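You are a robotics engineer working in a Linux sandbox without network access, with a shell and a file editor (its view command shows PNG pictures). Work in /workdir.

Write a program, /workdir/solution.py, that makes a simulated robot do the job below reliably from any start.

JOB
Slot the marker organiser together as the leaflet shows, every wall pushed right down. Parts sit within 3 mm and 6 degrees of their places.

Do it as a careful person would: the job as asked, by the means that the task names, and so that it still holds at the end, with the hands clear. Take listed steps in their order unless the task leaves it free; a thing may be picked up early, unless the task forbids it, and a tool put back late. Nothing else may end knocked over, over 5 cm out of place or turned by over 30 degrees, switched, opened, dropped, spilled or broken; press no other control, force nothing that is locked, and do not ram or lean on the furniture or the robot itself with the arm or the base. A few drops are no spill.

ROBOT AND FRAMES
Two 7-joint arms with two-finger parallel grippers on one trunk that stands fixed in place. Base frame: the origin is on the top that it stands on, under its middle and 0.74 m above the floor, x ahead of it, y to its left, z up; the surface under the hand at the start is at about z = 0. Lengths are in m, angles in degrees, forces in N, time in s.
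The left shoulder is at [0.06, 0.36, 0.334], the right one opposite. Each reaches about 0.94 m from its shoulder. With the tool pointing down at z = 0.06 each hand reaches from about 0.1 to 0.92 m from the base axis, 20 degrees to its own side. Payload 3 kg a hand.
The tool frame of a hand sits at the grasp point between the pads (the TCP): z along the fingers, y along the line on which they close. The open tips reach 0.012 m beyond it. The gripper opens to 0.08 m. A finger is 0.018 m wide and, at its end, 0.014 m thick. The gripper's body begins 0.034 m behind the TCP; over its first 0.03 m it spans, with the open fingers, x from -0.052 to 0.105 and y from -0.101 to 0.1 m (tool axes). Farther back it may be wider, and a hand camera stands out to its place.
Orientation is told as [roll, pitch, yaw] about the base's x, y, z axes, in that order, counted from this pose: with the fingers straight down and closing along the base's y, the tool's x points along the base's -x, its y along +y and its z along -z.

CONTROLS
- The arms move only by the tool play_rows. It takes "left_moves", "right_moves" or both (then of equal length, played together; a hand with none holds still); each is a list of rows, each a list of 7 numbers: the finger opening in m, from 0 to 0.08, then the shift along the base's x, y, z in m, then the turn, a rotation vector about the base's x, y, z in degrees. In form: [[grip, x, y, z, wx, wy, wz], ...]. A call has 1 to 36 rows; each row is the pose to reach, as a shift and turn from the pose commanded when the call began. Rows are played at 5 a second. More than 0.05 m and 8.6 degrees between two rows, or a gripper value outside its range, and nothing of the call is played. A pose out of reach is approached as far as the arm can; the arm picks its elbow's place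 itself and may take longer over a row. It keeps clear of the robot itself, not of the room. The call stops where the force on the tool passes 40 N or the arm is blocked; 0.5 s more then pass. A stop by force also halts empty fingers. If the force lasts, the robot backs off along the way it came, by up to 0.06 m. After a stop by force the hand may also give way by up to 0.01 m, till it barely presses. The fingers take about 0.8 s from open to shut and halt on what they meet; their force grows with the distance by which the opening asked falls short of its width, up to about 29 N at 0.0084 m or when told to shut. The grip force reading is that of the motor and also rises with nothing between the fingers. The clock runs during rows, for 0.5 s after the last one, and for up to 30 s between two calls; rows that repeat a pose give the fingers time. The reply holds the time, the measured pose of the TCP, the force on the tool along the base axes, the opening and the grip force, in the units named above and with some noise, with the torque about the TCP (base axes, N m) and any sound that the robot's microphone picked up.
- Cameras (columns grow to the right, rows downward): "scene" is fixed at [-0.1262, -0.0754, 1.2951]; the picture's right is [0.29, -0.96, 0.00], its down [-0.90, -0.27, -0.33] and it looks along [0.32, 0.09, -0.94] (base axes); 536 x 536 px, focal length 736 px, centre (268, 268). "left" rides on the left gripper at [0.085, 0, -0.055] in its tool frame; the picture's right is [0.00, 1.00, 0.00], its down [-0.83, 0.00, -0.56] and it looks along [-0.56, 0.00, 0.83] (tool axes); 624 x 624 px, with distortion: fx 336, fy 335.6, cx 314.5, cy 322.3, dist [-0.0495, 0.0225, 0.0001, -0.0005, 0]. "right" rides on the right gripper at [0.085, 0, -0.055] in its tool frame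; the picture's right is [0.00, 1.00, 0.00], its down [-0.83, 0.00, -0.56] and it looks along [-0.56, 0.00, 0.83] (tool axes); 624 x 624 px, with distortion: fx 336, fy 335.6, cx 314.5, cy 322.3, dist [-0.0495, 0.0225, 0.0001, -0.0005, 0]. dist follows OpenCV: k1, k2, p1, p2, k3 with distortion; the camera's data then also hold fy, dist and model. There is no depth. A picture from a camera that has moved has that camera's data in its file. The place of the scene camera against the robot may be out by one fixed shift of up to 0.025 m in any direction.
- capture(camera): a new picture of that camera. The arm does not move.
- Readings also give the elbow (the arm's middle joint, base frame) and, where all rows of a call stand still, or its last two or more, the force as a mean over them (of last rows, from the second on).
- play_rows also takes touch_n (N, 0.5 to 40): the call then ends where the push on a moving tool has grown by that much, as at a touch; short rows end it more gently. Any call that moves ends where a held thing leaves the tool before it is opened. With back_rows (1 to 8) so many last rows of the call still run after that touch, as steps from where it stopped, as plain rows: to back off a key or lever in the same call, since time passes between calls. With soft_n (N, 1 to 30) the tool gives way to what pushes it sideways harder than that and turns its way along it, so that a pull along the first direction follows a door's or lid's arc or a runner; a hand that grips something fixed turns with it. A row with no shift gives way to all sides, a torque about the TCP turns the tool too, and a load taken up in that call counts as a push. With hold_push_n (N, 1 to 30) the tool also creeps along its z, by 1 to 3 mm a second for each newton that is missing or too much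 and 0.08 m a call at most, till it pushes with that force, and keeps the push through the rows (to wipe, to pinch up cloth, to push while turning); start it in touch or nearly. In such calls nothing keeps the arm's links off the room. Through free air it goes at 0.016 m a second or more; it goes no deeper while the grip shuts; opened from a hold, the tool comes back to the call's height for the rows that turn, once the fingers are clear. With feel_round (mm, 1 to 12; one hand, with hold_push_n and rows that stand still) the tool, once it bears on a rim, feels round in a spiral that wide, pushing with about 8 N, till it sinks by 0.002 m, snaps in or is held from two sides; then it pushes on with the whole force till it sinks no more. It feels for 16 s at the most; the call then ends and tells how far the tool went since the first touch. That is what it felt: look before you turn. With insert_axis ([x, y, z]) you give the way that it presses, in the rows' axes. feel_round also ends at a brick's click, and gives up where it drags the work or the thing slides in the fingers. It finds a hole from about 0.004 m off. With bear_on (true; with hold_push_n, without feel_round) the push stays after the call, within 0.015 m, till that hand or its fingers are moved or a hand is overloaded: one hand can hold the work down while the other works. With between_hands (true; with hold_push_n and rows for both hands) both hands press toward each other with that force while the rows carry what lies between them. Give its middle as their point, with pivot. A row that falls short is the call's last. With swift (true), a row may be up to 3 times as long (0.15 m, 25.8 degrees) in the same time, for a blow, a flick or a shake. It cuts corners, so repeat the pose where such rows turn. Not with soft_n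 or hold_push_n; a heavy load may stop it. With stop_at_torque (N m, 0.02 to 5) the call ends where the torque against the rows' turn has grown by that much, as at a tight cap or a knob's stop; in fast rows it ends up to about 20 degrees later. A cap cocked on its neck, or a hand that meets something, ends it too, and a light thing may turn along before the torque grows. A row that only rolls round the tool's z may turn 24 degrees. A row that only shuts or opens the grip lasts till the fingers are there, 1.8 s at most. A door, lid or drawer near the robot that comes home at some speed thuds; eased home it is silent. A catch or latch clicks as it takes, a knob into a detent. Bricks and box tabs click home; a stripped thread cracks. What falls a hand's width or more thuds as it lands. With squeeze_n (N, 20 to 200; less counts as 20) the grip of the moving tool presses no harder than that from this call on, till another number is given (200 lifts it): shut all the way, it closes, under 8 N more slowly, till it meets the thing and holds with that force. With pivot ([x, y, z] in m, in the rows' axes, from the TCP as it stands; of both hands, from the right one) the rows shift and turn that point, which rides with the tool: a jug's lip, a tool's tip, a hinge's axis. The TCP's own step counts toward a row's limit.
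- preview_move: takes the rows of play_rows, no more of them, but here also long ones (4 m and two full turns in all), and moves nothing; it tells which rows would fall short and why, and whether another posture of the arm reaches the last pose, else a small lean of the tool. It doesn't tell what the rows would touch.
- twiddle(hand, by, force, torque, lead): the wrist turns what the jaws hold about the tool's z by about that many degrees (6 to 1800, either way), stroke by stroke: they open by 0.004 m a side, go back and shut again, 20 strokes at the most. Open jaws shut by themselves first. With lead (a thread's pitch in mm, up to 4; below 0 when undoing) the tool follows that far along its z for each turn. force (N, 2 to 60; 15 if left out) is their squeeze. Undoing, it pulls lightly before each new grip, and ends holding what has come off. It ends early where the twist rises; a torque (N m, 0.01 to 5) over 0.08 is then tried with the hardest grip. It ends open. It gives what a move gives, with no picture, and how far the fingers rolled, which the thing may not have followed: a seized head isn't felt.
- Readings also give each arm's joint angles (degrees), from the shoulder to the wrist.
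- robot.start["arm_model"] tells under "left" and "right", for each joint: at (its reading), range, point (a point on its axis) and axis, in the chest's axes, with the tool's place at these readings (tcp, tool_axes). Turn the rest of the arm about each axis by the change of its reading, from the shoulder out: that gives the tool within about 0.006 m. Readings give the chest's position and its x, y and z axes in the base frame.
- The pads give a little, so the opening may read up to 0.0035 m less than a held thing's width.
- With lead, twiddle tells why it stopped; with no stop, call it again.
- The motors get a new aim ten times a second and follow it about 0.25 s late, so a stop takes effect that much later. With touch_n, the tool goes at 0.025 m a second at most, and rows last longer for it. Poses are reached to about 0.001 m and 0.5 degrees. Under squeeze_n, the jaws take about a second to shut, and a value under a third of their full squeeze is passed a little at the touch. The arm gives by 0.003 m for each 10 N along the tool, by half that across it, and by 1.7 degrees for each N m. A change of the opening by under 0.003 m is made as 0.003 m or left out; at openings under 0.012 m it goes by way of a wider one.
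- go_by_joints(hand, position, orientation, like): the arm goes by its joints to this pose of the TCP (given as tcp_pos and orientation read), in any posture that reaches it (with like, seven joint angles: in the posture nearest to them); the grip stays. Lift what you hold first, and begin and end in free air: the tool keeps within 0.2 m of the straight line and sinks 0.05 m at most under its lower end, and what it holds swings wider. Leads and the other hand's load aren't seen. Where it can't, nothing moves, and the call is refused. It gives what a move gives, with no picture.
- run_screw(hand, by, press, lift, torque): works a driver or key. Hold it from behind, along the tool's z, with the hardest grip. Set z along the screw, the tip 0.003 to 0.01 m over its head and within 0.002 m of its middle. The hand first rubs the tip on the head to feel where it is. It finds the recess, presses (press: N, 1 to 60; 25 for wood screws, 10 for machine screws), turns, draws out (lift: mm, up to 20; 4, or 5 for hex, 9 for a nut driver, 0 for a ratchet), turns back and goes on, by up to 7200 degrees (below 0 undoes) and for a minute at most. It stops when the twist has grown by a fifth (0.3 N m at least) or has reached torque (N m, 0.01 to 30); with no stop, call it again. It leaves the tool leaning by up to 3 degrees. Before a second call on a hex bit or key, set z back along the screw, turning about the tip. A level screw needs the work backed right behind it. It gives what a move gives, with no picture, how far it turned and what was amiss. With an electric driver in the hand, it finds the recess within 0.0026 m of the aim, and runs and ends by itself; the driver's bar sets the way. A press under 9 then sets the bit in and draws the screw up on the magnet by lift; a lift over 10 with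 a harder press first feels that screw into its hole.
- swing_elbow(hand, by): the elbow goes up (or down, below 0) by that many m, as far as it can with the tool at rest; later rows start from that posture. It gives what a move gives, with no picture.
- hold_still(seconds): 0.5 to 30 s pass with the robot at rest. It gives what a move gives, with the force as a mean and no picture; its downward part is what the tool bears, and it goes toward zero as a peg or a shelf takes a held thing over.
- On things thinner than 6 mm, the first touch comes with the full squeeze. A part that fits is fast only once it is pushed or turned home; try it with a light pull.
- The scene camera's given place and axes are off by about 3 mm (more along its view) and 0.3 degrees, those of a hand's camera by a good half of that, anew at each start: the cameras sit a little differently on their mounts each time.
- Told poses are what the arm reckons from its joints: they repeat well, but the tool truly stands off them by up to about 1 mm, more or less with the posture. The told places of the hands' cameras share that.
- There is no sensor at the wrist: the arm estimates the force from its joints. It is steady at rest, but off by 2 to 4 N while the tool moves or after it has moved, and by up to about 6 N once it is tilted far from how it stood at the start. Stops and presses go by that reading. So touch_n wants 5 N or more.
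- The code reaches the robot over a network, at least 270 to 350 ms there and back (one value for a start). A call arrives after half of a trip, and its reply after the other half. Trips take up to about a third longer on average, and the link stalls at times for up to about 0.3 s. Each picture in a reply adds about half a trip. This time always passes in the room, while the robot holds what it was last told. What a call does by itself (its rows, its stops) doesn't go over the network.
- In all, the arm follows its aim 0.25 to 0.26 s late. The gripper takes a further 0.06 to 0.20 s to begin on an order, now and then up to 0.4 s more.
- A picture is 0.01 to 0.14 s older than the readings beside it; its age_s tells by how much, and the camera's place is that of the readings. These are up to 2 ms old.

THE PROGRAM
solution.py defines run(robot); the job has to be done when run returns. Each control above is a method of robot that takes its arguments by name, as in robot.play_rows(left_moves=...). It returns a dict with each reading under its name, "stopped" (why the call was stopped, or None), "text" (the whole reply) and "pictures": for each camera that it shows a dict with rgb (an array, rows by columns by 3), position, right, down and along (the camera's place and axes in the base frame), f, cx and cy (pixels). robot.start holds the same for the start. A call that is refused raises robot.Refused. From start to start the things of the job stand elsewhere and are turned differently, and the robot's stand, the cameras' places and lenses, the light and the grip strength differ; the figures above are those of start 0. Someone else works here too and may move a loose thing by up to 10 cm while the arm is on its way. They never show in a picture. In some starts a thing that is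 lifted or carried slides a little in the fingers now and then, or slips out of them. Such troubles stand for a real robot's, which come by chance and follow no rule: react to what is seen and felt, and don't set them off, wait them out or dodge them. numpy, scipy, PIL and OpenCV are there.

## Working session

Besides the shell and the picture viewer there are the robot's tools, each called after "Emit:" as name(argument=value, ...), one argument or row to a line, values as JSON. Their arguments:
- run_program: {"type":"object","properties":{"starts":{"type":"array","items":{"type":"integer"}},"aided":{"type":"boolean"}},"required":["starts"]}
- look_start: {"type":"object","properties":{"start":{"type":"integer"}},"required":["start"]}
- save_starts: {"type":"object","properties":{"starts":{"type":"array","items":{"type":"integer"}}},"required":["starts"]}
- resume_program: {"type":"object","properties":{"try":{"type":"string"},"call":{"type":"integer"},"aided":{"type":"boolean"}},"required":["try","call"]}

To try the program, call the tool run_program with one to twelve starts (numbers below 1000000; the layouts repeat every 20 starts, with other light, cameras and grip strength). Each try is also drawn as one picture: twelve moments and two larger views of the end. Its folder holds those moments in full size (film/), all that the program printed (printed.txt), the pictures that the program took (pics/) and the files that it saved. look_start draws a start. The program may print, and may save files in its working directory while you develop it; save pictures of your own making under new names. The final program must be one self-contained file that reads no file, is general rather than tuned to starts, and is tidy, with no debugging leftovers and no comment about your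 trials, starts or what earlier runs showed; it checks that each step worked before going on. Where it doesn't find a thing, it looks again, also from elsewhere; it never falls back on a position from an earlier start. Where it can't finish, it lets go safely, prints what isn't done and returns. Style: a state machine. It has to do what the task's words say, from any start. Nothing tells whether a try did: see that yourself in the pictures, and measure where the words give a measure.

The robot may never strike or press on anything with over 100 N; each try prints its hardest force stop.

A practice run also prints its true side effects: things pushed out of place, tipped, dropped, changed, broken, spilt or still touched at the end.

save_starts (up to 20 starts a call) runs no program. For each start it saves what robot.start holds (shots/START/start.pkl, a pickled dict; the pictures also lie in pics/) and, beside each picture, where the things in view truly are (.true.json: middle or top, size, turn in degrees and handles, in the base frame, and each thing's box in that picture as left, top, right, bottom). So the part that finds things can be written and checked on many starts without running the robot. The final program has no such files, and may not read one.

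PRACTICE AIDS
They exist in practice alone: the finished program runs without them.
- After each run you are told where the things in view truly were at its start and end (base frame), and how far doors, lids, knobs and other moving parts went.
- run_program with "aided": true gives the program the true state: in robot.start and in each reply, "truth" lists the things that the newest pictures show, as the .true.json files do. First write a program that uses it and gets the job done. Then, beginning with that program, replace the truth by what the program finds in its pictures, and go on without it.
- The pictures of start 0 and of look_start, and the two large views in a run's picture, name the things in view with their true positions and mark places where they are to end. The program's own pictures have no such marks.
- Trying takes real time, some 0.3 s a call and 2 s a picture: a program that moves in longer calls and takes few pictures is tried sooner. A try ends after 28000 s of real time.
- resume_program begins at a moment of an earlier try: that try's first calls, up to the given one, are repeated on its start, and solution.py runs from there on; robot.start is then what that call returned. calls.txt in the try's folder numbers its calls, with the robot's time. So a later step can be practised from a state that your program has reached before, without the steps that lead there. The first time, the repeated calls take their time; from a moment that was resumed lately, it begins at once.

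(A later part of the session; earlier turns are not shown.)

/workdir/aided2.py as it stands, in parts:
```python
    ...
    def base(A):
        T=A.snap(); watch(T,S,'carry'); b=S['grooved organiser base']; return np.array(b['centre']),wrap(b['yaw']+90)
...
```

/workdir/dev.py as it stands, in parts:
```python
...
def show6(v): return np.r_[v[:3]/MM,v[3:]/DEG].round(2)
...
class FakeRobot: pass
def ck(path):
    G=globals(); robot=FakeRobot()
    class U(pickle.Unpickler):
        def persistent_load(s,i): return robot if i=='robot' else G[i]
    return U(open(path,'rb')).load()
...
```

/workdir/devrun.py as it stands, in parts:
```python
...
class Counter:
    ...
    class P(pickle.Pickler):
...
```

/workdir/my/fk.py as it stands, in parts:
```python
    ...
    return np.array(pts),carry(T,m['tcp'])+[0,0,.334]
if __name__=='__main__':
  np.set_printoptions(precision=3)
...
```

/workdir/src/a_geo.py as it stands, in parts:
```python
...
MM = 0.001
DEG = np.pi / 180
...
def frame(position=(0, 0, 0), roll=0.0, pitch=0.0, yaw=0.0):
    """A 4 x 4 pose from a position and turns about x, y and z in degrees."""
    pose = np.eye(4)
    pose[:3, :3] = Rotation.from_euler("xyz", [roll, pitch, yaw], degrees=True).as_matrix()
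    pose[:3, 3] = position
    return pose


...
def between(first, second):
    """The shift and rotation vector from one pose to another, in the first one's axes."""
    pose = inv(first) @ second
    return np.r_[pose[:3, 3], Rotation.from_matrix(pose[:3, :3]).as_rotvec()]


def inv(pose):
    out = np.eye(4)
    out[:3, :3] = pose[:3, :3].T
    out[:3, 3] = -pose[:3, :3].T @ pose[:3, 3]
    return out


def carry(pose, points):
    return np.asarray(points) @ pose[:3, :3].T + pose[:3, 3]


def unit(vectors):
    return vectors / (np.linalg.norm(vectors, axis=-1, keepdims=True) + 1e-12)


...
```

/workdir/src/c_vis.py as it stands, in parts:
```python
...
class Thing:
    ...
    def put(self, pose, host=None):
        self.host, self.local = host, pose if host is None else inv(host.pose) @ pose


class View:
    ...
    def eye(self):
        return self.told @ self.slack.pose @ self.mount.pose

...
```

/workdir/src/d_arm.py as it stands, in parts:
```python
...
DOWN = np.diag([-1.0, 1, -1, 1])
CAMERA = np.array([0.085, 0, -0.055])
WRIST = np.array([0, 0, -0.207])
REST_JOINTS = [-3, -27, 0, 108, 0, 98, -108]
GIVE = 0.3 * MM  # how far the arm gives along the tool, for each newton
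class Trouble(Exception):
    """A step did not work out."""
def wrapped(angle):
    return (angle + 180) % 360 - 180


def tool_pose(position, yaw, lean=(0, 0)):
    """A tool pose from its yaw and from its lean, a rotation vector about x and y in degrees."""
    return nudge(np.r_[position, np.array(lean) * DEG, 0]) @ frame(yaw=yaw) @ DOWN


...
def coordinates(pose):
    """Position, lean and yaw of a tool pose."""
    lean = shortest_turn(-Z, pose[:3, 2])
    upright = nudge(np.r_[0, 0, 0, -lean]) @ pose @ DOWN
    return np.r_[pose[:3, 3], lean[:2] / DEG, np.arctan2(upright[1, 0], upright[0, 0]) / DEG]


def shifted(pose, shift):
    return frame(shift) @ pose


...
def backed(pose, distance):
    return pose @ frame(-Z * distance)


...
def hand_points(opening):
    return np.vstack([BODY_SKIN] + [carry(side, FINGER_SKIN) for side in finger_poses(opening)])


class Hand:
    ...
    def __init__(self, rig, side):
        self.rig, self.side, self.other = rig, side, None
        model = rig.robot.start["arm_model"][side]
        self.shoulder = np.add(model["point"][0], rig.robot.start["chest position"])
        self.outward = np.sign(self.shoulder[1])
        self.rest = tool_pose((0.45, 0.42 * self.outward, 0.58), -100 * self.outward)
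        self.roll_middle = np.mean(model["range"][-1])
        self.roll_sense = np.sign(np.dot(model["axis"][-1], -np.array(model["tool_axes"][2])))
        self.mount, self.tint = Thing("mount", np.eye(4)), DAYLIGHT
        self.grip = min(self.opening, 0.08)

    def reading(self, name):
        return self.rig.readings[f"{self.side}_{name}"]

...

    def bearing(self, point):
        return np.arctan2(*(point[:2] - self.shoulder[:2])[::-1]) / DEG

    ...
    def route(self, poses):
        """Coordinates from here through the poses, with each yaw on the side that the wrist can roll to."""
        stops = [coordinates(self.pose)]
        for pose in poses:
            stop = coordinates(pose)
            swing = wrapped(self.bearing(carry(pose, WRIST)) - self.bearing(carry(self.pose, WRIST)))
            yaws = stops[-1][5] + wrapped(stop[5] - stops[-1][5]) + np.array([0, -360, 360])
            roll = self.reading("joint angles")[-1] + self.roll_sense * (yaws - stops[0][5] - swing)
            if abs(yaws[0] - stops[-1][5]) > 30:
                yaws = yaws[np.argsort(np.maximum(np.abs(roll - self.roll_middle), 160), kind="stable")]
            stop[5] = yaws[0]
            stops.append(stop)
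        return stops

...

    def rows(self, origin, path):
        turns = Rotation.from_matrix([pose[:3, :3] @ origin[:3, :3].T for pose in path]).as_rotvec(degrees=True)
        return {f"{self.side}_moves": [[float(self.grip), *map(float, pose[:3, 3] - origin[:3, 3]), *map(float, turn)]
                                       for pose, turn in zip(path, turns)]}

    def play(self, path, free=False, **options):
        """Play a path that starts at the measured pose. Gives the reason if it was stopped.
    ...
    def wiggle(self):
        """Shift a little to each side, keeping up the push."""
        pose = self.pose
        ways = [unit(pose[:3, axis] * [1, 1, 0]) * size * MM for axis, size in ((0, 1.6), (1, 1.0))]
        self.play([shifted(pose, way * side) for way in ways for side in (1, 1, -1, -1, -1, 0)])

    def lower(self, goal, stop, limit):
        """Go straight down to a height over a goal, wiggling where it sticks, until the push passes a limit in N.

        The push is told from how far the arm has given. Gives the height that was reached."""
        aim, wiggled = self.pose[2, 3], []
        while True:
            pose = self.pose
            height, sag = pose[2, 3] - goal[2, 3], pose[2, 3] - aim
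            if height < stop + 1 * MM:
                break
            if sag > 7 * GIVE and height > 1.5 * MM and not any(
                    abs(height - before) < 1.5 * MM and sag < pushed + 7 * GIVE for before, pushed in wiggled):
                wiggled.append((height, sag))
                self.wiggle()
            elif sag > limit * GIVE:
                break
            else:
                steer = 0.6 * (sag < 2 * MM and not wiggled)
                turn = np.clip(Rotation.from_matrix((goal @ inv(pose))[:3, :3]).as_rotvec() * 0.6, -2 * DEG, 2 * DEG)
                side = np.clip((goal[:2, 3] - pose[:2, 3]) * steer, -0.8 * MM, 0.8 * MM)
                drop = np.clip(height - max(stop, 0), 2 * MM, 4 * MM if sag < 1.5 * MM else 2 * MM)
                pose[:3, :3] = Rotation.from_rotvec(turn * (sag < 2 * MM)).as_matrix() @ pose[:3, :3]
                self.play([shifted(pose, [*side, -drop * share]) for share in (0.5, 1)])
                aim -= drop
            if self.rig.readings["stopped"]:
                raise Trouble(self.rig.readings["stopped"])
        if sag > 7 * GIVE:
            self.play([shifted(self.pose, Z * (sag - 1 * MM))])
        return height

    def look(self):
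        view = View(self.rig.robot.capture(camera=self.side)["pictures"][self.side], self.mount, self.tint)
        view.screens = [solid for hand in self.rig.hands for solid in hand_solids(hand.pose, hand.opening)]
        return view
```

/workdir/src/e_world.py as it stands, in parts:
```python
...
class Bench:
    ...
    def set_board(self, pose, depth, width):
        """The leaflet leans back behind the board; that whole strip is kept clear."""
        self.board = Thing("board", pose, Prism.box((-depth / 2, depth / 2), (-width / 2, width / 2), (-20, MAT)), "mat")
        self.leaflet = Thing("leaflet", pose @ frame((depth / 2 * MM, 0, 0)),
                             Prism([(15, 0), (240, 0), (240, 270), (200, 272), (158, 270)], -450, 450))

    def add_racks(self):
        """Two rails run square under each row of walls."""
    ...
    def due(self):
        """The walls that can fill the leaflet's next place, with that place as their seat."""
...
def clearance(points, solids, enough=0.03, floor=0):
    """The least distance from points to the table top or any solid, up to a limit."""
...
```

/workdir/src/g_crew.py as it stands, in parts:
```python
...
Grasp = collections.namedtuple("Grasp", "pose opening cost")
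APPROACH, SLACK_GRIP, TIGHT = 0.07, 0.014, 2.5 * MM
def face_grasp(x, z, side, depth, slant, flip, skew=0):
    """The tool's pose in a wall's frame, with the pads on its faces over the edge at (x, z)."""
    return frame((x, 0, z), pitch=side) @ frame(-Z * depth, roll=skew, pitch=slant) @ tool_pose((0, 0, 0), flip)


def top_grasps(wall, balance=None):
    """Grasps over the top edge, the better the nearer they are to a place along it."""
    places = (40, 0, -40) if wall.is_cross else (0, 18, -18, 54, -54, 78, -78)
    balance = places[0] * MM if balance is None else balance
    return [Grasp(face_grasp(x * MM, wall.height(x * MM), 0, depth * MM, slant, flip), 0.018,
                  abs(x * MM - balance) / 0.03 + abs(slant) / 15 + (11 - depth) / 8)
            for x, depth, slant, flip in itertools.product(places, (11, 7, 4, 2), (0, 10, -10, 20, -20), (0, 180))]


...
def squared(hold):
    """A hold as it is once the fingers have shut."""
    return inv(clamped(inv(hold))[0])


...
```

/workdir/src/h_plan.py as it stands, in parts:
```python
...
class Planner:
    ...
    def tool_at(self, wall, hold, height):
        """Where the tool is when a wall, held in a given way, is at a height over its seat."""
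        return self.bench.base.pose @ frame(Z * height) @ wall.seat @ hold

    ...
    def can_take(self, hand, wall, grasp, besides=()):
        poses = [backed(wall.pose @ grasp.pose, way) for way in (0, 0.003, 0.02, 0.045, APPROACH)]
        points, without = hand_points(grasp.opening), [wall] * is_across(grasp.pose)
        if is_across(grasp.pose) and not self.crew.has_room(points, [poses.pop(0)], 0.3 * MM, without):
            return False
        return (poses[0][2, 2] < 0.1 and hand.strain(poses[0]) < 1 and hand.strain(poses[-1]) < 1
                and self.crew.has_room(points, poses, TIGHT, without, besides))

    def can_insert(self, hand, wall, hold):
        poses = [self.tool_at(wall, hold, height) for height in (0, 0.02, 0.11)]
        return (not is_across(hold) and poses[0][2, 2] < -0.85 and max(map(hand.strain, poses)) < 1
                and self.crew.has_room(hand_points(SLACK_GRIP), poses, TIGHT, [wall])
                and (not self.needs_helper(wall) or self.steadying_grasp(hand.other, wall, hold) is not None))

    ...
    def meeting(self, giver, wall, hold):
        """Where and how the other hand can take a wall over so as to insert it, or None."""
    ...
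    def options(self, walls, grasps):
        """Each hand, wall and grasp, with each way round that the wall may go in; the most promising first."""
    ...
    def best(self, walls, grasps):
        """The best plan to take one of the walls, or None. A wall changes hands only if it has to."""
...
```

```bash
cd /workdir && python3 - <<'E'
p='src/d_arm.py'; s=open(p).read()
old=s[s.index("    def bearing(self, point):"):s.index("    def rows(self")]
new='''    def wrist_state(self, pose):
        """With the elbow up: the wrist's distance from the shoulder, its bend, and its roll from mid-range."""
        z, flange = pose[:3, 2], carry(pose, FLANGE) - self.shoulder
        offset = ahead = unit(flange - z * (flange @ z))
        for _ in range(4):
            wrist = flange - WRIST_OFFSET * offset
            reach = np.linalg.norm(wrist)
            dip = np.arccos(min((reach ** 2 + FOREARM ** 2 - UPPER_ARM ** 2) / (2 * reach * FOREARM), 1)) + FOREARM_KINK
            forearm = unit(wrist) * np.cos(dip) - unit(Z * reach ** 2 - wrist * wrist[2]) * np.sin(dip)
            aligned = forearm @ z
            offset = unit(offset + unit(forearm - z * aligned + 0.3 * ahead * max(aligned, 0) ** 8))
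        roll = -self.outward * np.arctan2(offset @ pose[:3, 1], -offset @ pose[:3, 0]) / DEG
        return reach, np.arccos(np.clip(aligned, -1, 1)) / DEG, wrapped(roll - self.roll_middle)

    def strain(self, pose):
        """How awkward a pose is for the arm. Below 1 it is within easy reach."""
        reach, bend, roll = self.wrist_state(pose)
        return max(abs(reach - 0.4625) / 0.2275, bend / 170, abs(roll) / 152)

    def route(self, poses):
        """Coordinates from here through the poses, with each yaw on the side that the wrist can roll to."""
        def overturn(end):
            rolls = [self.wrist_state(from_coordinates(stop))[2] for stop in np.linspace(stops[-1], end, 8)]
            return max(np.abs(np.unwrap(rolls, period=360)).max(), 162)

        stops = [coordinates(self.pose)]
        for pose in poses:
            stop = coordinates(pose)
            turn = wrapped(stop[5] - stops[-1][5])
            ends = [np.r_[stop[:5], stops[-1][5] + change] for change in (turn, turn - 360 * np.sign(turn))]
            stops.append(min(ends, key=overturn) if abs(turn) > 30 else ends[0])
        return stops

    def path(self, poses, step=0.04, turn=8.0):
        """Tool poses about one step apart, from here through the poses, bowed out where they pass the shoulder."""
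        stops, path = self.route(poses), []
        for start, end in zip(stops, stops[1:]):
            change = end - start
            angle = np.linalg.norm(change[3:5]) + abs(change[5])
            count = max(1, int(np.ceil(max(np.linalg.norm(change[:3]) / step, angle / turn))))
            nearest = min(0.32, *(np.linalg.norm(stop[:2] - self.shoulder[:2]) for stop in (start, end)))
            for stop in np.linspace(start, end, count + 1)[1:]:
                arm = stop[:2] - self.shoulder[:2]
                stop[:2] += unit(arm) * np.clip(nearest - np.linalg.norm(arm), 0, 0.06)
                path.append(from_coordinates(stop))
        return path

'''
s=s.replace(old,new)
s=s.replace('''def shifted(pose, shift):''','''def from_coordinates(stop):
    return tool_pose(stop[:3], stop[5], stop[3:5])


def shifted(pose, shift):''')
s=s.replace("WRIST = np.array([0, 0, -0.207])\n","FLANGE = np.array([0, 0, -0.207])\nUPPER_ARM, FOREARM, FOREARM_KINK, WRIST_OFFSET = 0.327, 0.393, 12 * DEG, 0.088\n")
s=s.replace("carry(self.pose, WRIST)","carry(self.pose, FLANGE)")
s=s.replace('''        self.roll_sense = np.sign(np.dot(model["axis"][-1], -np.array(model["tool_axes"][2])))
''','')
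old=s[s.index("    def lower(self, goal"):s.index("    def look(self)")]
new='''    def lower(self, goal, stop, limit):
        """Go straight down to a height over a goal until the push passes a limit in N. Gives the height reached.

        The push is told from how far the arm has given. The hand yields sideways, and wiggles where it sticks."""
        aim, calm, wiggled = self.pose[2, 3], np.array(self.reading("force")), []
        while True:
            pose = self.pose
            height, sag = pose[2, 3] - goal[2, 3], pose[2, 3] - aim
            if height < stop + 1 * MM:
                break
            if sag > 11 * GIVE and height > 1.5 * MM and not any(
                    abs(height - before) < 1.5 * MM and sag < pushed + 6 * GIVE for before, pushed in wiggled):
                wiggled.append((height, sag))
                self.wiggle()
            elif sag > limit * GIVE:
                break
            else:
                pull = (self.reading("force") - calm)[:2]
                if sag < 1.2 * MM and not wiggled and np.abs(pull).max() < 4:
                    side = 0.6 * (goal[:2, 3] - pose[:2, 3])
                    turn = np.clip(Rotation.from_matrix((goal @ inv(pose))[:3, :3]).as_rotvec() * 0.6, -DEG, DEG)
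                    pose[:3, :3] = Rotation.from_rotvec(turn).as_matrix() @ pose[:3, :3]
                else:
                    side = (pull - np.clip(pull, -1.5, 1.5)) * GIVE / 2
                drop = np.clip(height - max(stop, 0), 1.5 * MM, 4 * MM if sag < 1.2 * MM else 1.5 * MM)
                self.play([shifted(pose, [*np.clip(side, -0.8 * MM, 0.8 * MM), -drop * share]) for share in (0.5, 1)])
                aim -= drop
            if self.rig.readings["stopped"]:
                raise Trouble(self.rig.readings["stopped"])
        if sag > 7 * GIVE:
            self.play([shifted(self.pose, Z * (sag - 1 * MM))])
        return height

'''
s=s.replace(old,new)
open(p,'w').write(s)
p='src/g_crew.py'; s=open(p).read()
s=s.replace("WRIST","FLANGE").replace("slant, flip), 0.018,","slant, flip), SLACK_GRIP,")
open(p,'w').write(s)
E
cat > my/t1.py <<'E'
from dev import *
FakeRobot.preview_move=lambda s,**k:{'text':'every row is in reach'}
job=ck('runs/032_start25/ck_138_choose.ck'); B=job.bench; P=job.planner; C=job.crew
w=B.due()[0]; t=time.time()
O=P.options([w],top_grasps); print(len(O),time.time()-t)
n=0
for h,w,g,way in O:
    p=w.pose@g.pose
    if P.can_take(h,w,g) or n<4:
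        n+=1
        print(h.side,show6(between(np.eye(4),g.pose@DOWN)),np.round(h.wrist_state(p),2),P.can_take(h,w,g),P.can_insert(h,w,squared(way@g.pose)),P.meeting(h,w,squared(way@g.pose)) is not None)
    if n>16: break
print(P.best([w],top_grasps),time.time()-t)
E
python3 my/t1.py; grep -A3 "== choose 138" runs/032_start25/log.txt | cut -c1-400; grep preview runs/032_start25/log.txt | grep -v "every row" | cut -c1-300 | head -3
```

```text
280 0.2779810428619385
right [ 0.  0. 52.  0.  0.  0.] [ 0.67 53.05 31.1 ] False False False
right [  0.   0.  52.   0.   0. 180.] [   0.67   53.05 -148.9 ] False False False
right [  0.   0.  52.   0.   0. 180.] [   0.67   53.05 -148.9 ] False False False
right [ 0.  0. 52.  0.  0.  0.] [ 0.67 53.05 31.1 ] False False False
None 6.415579319000244
== choose 138
139 l 15 t=352.4 [0.4503, 0.4204, 0.5798] [-0.1, 0.2, -99.7] F [0.5, 0.4, 0.3] w 0.014 [2, -26, -8, 108, -4, 98, -105]  
140 r 17 t=356.6 [0.4503, -0.4202, 0.5799] [0.1, -0.2, 100.2] F [1.5, -0.4, -0.3] w 0.08 [-3, -26, -4, 108, -2, 98, -107]  
!! there is no way to take the orange
```

```bash
cd /workdir && python3 - <<'E'
p='src/g_crew.py'; s=open(p).read()
s=s.replace('''            for x, depth, slant, flip in itertools.product(places, (11, 7, 4, 2), (0, 10, -10, 20, -20), (0, 180))]''',
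'''            for x, depth, slant, flip in itertools.product(places, (11, 7, 4, 2), range(-44, 45, 11), (0, 180))]''')
open(p,'w').write(s)
p='src/h_plan.py'; s=open(p).read()
s=s.replace("poses[0][2, 2] < -0.85","poses[0][2, 2] < -0.68")
open(p,'w').write(s)
E
cat > my/t_plan.py <<'E'
from dev import *
FakeRobot.preview_move=lambda s,**k:{'text':'every row is in reach'}
def synth(bx,by):
    job=ck('runs/032_start43/ck_036_choose.ck'); B=job.bench
    B.set_board(frame((bx+.04,by,0)),310,640); B.base.put(frame((bx,by,.009)))
    for w in B.long_walls: w.put(frame((bx+{'orange':-.078,'blue':-.016,'yellow':.046,'red':.108}[w.name],by+.222,.009),yaw=-90))
    for i,w in enumerate(B.cross_walls): w.put(frame((bx,by-.138-.04*i,.009),yaw=180*(i in(1,4))))
    B.add_racks(); return job
if __name__=='__main__':
  for bx,by in ((.265,.05),(.265,-.05),(.315,0),(.315,-.05),(.315,.05),(.315,.1),(.315,.15)):
    job=synth(bx,by); B=job.bench; P=job.planner; out=[]; t=time.time()
    while B.due():
        p=P.best(B.due(),top_grasps)
        if p is None: out.append('NONE'); w=B.due()[0]
        else:
            w=p.wall; v=coordinates(p.grasp.pose); hold=squared(p.grasp.pose)
            out.append(f"{p.hand.side[0].upper()}{w.name[0]}{B.cross_walls.index(w) if w.is_cross else ''}:{v[0]*1000:.0f},{(w.height(v[0])-v[2])*1000:.0f},{v[4]:.0f},{coordinates(P.tool_at(w,hold,0))[5]:.0f}"+('' if P.can_insert(p.hand,w,hold) else 'H'))
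        w.host,w.local=B.base,w.seat
    print((bx,by),' '.join(out),round(time.time()-t,1))
E
python3 my/t_plan.py
```

```text
(0.265, 0.05) Rb:0,11,-0,90 Rr:0,7,-0,90 Ro:-54,2,-0,90 Ry:0,2,-0,90 Rc0:40,4,-0,0 Lc2:40,7,-0,0 Lc3:40,7,-0,180 Lc1:40,7,-0,0 Lc4:40,7,-0,0 6.4
(0.265, -0.05) Rb:0,11,-0,90 Rr:0,7,-0,90 Ro:0,2,-0,90 Ry:0,2,-0,90 Rc2:40,2,22,0 Lc3:40,7,-0,180 Lc1:40,7,-0,0 Lc4:40,7,-0,0 Lc0:40,7,-11,180 9.7
(0.315, 0) Rb:0,11,-0,90 Lr:0,7,-0,-90 Ro:0,2,-0,90 Ry:0,2,-0,90 Rc2:40,11,-0,0 Lc3:40,7,-0,180 Lc1:40,7,-0,0 Lc4:40,7,-0,0 Lc0:40,7,-11,180 6.7
(0.315, -0.05) Rb:0,11,-0,90 Lr:0,7,-0,-90 Ro:0,2,-0,90 Ry:0,2,-0,90 Rc0:40,4,-0,0 Lc2:40,7,-0,180 Lc1:40,7,-0,0 Lc3:40,7,-0,0 Lc4:40,7,-0,0 6.9
(0.315, 0.05) Rb:0,11,-0,90 Lr:0,7,-0,-90 Ro:-18,2,-0,90 Ry:0,2,-0,90 Rc2:40,11,-0,0 Lc3:40,7,-0,180 Lc1:40,7,-0,0 Lc4:40,7,-0,0 Lc0:40,7,-11,180 6.6
(0.315, 0.1) Rb:0,11,-0,90 Lr:0,7,-0,-90 Ro:-54,2,-0,90 Ry:0,2,-0,90 Rc2:40,11,-0,0 Lc3:40,7,-0,0 Lc1:40,7,-0,0 Lc4:40,7,-0,0 Lc0:40,7,-11,180 6.6
(0.315, 0.15) Rb:0,11,-0,90 Lr:0,7,-0,-90 Lo:78,11,44,-90H Ly:-78,2,-11,-90 Rc2:40,11,-0,0 Rc3:40,7,-0,180 Rc1:40,7,-0,0 Rc0:40,7,-11,180 Lc4:40,7,-0,0 8.5
```

```bash
cd /workdir && cat > my/t1.py <<'E'
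from my.t_plan import *
job=synth(.315,.15); B=job.bench; P=job.planner; C=job.crew
for k in (2,3):
  for w in B.long_walls[:k]: w.host,w.local=B.base,w.seat
  w=B.due()[0]; n=0
  for h,w,g,way in P.options([w],top_grasps):
    p=w.pose@g.pose; v=coordinates(g.pose)
    if (h.side=='right' and k==3 and v[4]==0 and n<6) or (P.can_take(h,w,g) and n<8):
        n+=1; hold=squared(way@g.pose)
        print(h.side,np.round(v*[1000,1000,1000,1,1,1]),np.round(h.wrist_state(p),2),round(h.strain(backed(p,.07)),2),P.can_take(h,w,g),P.can_insert(h,w,hold),np.round(h.wrist_state(P.tool_at(w,hold,0)),2),
          [(t.name,round(clearance(carry(p,hand_points(.014)),[(t.pose,t.shape)])*1000,1)) for t in B.things+[B.board,B.leaflet] if clearance(carry(p,hand_points(.014)),[(t.pose,t.shape)])<.003])
E
python3 my/t1.py
```

```text
left [-78.   0.  52.   0. -44.   0.] [   0.24   49.15 -127.1 ] 0.84 True False [   0.22   42.77 -120.54] []
left [-78.   0.  52.   0. -44. 180.] [ 0.24 49.15 52.9 ] 0.84 True False [ 0.22 42.77 59.46] []
left [-78.   0.  52.   0. -44. 180.] [ 0.24 49.15 52.9 ] 0.84 True False [ 0.43 66.05 31.11] []
left [-78.   0.  52.   0. -44.   0.] [   0.24   49.15 -127.1 ] 0.84 True False [   0.43   66.05 -148.89] []
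left [-78.   0.  56.   0. -44.   0.] [   0.24   49.8  -126.5 ] 0.85 True False [   0.22   42.7  -119.36] []
left [-78.   0.  56.   0. -44. 180.] [ 0.24 49.8  53.5 ] 0.85 True False [ 0.22 42.7  60.64] []
left [-78.   0.  56.   0. -44. 180.] [ 0.24 49.8  53.5 ] 0.85 True False [ 0.43 66.5  30.93] []
left [-78.   0.  56.   0. -44.   0.] [   0.24   49.8  -126.5 ] 0.85 True False [   0.43   66.5  -149.07] []
right [  0.   0.  38.   0.  11. 180.] [ 0.68 41.32 17.8 ] 0.86 True False [ 0.43 10.54 14.26] []
right [  0.   0.  38.   0.  11. 180.] [ 0.68 41.32 17.8 ] 0.86 True False [   0.5    41.28 -150.82] []
right [  0.   0.  42.   0.  11. 180.] [ 0.68 41.53 17.83] 0.85 True False [ 0.43 10.97 14.41] []
right [  0.   0.  42.   0.  11. 180.] [ 0.68 41.53 17.83] 0.85 True False [   0.5    41.7  -150.86] []
left [ 0.  0. 38.  0. 22.  0.] [ 0.26 23.02 11.08] 0.98 True False [ 0.27 32.03 27.81] []
right [  0.   0.  45.   0.  11. 180.] [ 0.67 41.7  17.85] 0.85 True False [ 0.43 11.3  14.51] []
left [  0.   0.  38.   0. -22. 180.] [ 0.26 23.74 77.49] 0.95 True False [ 0.23 17.26 95.93] []
left [  0.   0.  38.   0. -22. 180.] [ 0.26 23.74 77.49] 0.95 True False [ 0.27 32.03 27.81] []
```

```bash
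cd /workdir && cat > my/t1.py <<'E'
from my.t_plan import *
job=synth(.315,.15); B=job.bench; P=job.planner; C=job.crew
for w in B.long_walls[:3]: w.host,w.local=B.base,w.seat
w=B.due()[0]; R=C.hands[1]
for x in (0,18,54,78):
    g=Grasp(face_grasp(x*MM,.049,0,.002,0,0),.014,0); p=w.pose@g.pose
    print(x,p[:3,3]*1000,np.round(R.wrist_state(p),3),R.strain(p),P.can_take(R,w,g),[P.can_insert(R,w,way@g.pose) for way in w.ways_round],np.round(R.wrist_state(P.tool_at(w,w.ways_round[1]@g.pose,0)),3))
    g=Grasp(face_grasp(x*MM,.049,0,.002,0,180),.014,0); p=w.pose@g.pose
    print(x,p[:3,3]*1000,np.round(R.wrist_state(p),3),R.strain(p),P.can_take(R,w,g),[P.can_insert(R,w,way@g.pose) for way in w.ways_round],np.round(R.wrist_state(P.tool_at(w,w.ways_round[1]@g.pose,0)),3))
E
python3 my/t1.py; grep -h -E "^[0-9]+ r " runs/032_start25/log.txt | sed -n '/0.29[0-9]*, 0.37/p' | head -4 | cut -c1-150
```

```text
0 [361. 372.  56.] [   0.71   62.32 -157.35] 1.0749187916048282 False [True, np.False_] [   0.46   26.59 -155.93]
0 [361. 372.  56.] [ 0.71 62.32 22.65] 1.0749187916048282 False [np.False_, True] [ 0.46 26.59 24.07]
18 [361. 354.  56.] [   0.69   57.13 -157.86] 1.0385444860517477 False [True, np.False_] [   0.45   24.99 -156.62]
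18 [361. 354.  56.] [ 0.69 57.13 22.14] 1.0022539530249641 False [np.False_, True] [ 0.45 24.99 23.38]
54 [361. 318.  56.] [   0.66   50.03 -158.94] 1.0456510664624874 False [True, np.False_] [   0.41   21.92 -158.15]
54 [361. 318.  56.] [ 0.66 50.03 21.06] 0.8578274980387524 False [np.False_, True] [ 0.41 21.92 21.85]
78 [361. 294.  56.] [   0.64   46.3  -159.71] 1.0507499895636205 False [True, np.False_] [   0.39   19.97 -159.29]
78 [361. 294.  56.] [ 0.64 46.3  20.29] 0.7622784511143631 False [np.False_, True] [ 0.39 19.97 20.71]
34 r 25 t=121.6 [0.2984, 0.3717, 0.1588] [0.0, 0.0, 89.8] F [0.4, 0.0, -0.7] w 0.018 [51, 58, 35, 62, -32, 68, -5]  
36 r 2 t=123.5 [0.2992, 0.3709, 0.1192] [0.5, -0.1, 90.3] F [0.7, -0.7, 0.4] w 0.018 [52, 61, 34, 63, -32, 65, -5]  
37 r 2 t=125.6 [0.2983, 0.3707, 0.0889] [0.5, -0.1, 89.8] F [0.2, 0.2, 0.6] w 0.018 [52, 64, 33, 63, -33, 62, -5]  
38 r 1 t=127.1 [0.2986, 0.3706, 0.0891] [0.4, -0.1, 89.8] F [0.6, 0.5, 0.5] w 0.004 [52, 64, 33, 63, -33, 62, -5]  
```

```bash
cd /workdir; ls; wc -l src/*.py; cat mk.sh; cat devrun.py
```

```text
aid1.py
aid2.py
aid3.py
aid4.py
aided1.py
aided2.py
aidlib.py
ckpt.py
dev.py
devrun.py
exp1.py
exp2.py
exp3.py
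lib0.py
lib1.py
mk.sh
my
pics
runs
shots
solution.py
src
start0
tools.py
  137 src/a_geo.py
   49 src/b_kit.py
  221 src/c_vis.py
  245 src/d_arm.py
  116 src/e_world.py
  290 src/f_find.py
  152 src/g_crew.py
   96 src/h_plan.py
  284 src/i_job.py
 1590 total
#!/bin/sh
# mk.sh [checkpoint]
cd /workdir; cat src/*.py devrun.py > solution.py
[ -n "$1" ] && echo "RESUME='/workdir/$1'" >> solution.py
python3 -m pyflakes solution.py 2>/dev/null | head; python3 -c "import ast;ast.parse(open('solution.py').read())"


# ---- development only
import pickle,io,os,sys,time,traceback
RESUME=None
def s6(v): return str(np.r_[v[:3]/MM,v[3:]/DEG].round(1).tolist()).replace(' ','')
def log(*a):
    with open('log.txt','a') as o: print(*a,file=o)
class Counter:
    def __init__(s,robot,n=0): s.robot,s.n,s.start,s.truth=robot,n,robot.start,None
    def __getattr__(s,name):
        f=getattr(s.robot,name)
        if not callable(f) or name=='Refused': return f
        def call(**k):
            s.n+=1; r=f(**k)
            if r.get('truth'): s.truth=r['truth']
            side=[x[:-6] for x in k if x.endswith('_moves')]
            if name=='capture':
                pic=dict(r['pictures'][k['camera']]); pic['png']=cv2.imencode('.png',pic.pop('rgb'))[1]
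                pickle.dump({'pic':pic,'truth':r.get('truth'),'side':k['camera'],'reply':{a:b for a,b in s.last.items() if a not in('pictures','arm_model')}},open(f'p{s.n:03d}.pkl','wb')); log(s.n,'cap',k['camera'])
            elif name=='preview_move': log(s.n,'preview',side,r['text'][:260])
            else:
                s.last=r; h=side[0] if side else k.get('hand','left')
                log(s.n,h[0],name if not side else len(k[h+'_moves']),f"t={r.get('clock')}",r[h+'_tcp_pos'],r[h+'_orientation'],'F',r[h+'_force'],'w',r[h+'_gripper_width'],np.round(r[h+'_joint angles']).astype(int).tolist(),r.get('stopped') or '',r.get('sound',''))
            return r
        return call
def checkpoint(robot,name,obj):
    G=globals()
    class P(pickle.Pickler):
        def persistent_id(s,o):
            if o is robot: return 'robot'
            if isinstance(o,type) and G.get(o.__name__) is o and o.__name__!='Rotation': return o.__name__
        def reducer_override(s,o):
            if isinstance(o,Prism) and o.field is not None: return Prism,((o.outline/MM).tolist(),o.low[1]/MM,o.high[1]/MM)
            return NotImplemented
    with open(f'ck_{robot.n:03d}_{name}.ck','wb') as f: P(f).dump(obj)
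def restore(robot,path):
    G=globals()
    class U(pickle.Unpickler):
        def persistent_load(s,i): return robot if i=='robot' else G[i]
    return U(open(path,'rb')).load()
_measure=measure
_look=Hand.look
def look(s):
    v=_look(s); v.n=s.rig.robot.n; return v
Hand.look=look
def measure(bench,views,held=None):
    checkpoint(JOB.crew.robot,'m',(JOB,[v.n for v in views],held))
    try: _measure(bench,views,held)
    finally:
        log('   measure',s6(between(np.eye(4),bench.base.pose)),' '.join(w.name[:1]+s6(between(w.seat,w.local)) for w in bench.built[1:]),'sup',round(support(bench.built+[bench.label],views,bench.things)[0],2),*(('held',s6(between(bench.base.pose@held.seat,held.pose)),round(support([held],views,bench.things)[0],2)) if held else ()))
def run(robot):
    global JOB
    if RESUME:
        n,name=os.path.basename(RESUME)[3:-3].split('_',1); robot=Counter(robot,int(n)); job=restore(robot,RESUME); job.crew.readings=robot.start; state=getattr(job,name)
    else: robot=Counter(robot); job=Job(robot); state=job.survey
    robot.last=robot.start; trail=''; JOB=job
    while state:
        name=state.__name__; checkpoint(robot,name,job); t0=time.process_time()
        p=job.plan
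        log('==',name,robot.n,*((p.hand.side,p.wall.name,s6(between(np.eye(4),p.grasp.pose@DOWN))) if name=='pick' else ()))
        if name=='pick': trail+=f' {p.hand.side[0].upper()}{p.wall.name[0]}'+('*' if p.wall.host else '')
        elif name not in('choose','bring','insert','survey','inspect','finish'): trail+=' '+name
        try: state=state()
        except (Trouble,robot.Refused) as t:
            trail+=f' [{robot.n} {name}: {str(t)[:70]}]'; log('!!',t); state=job.recover
        except Exception: print(traceback.format_exc()[-900:]); break
        log('   cpu',round(time.process_time()-t0,1))
    print(trail)
```

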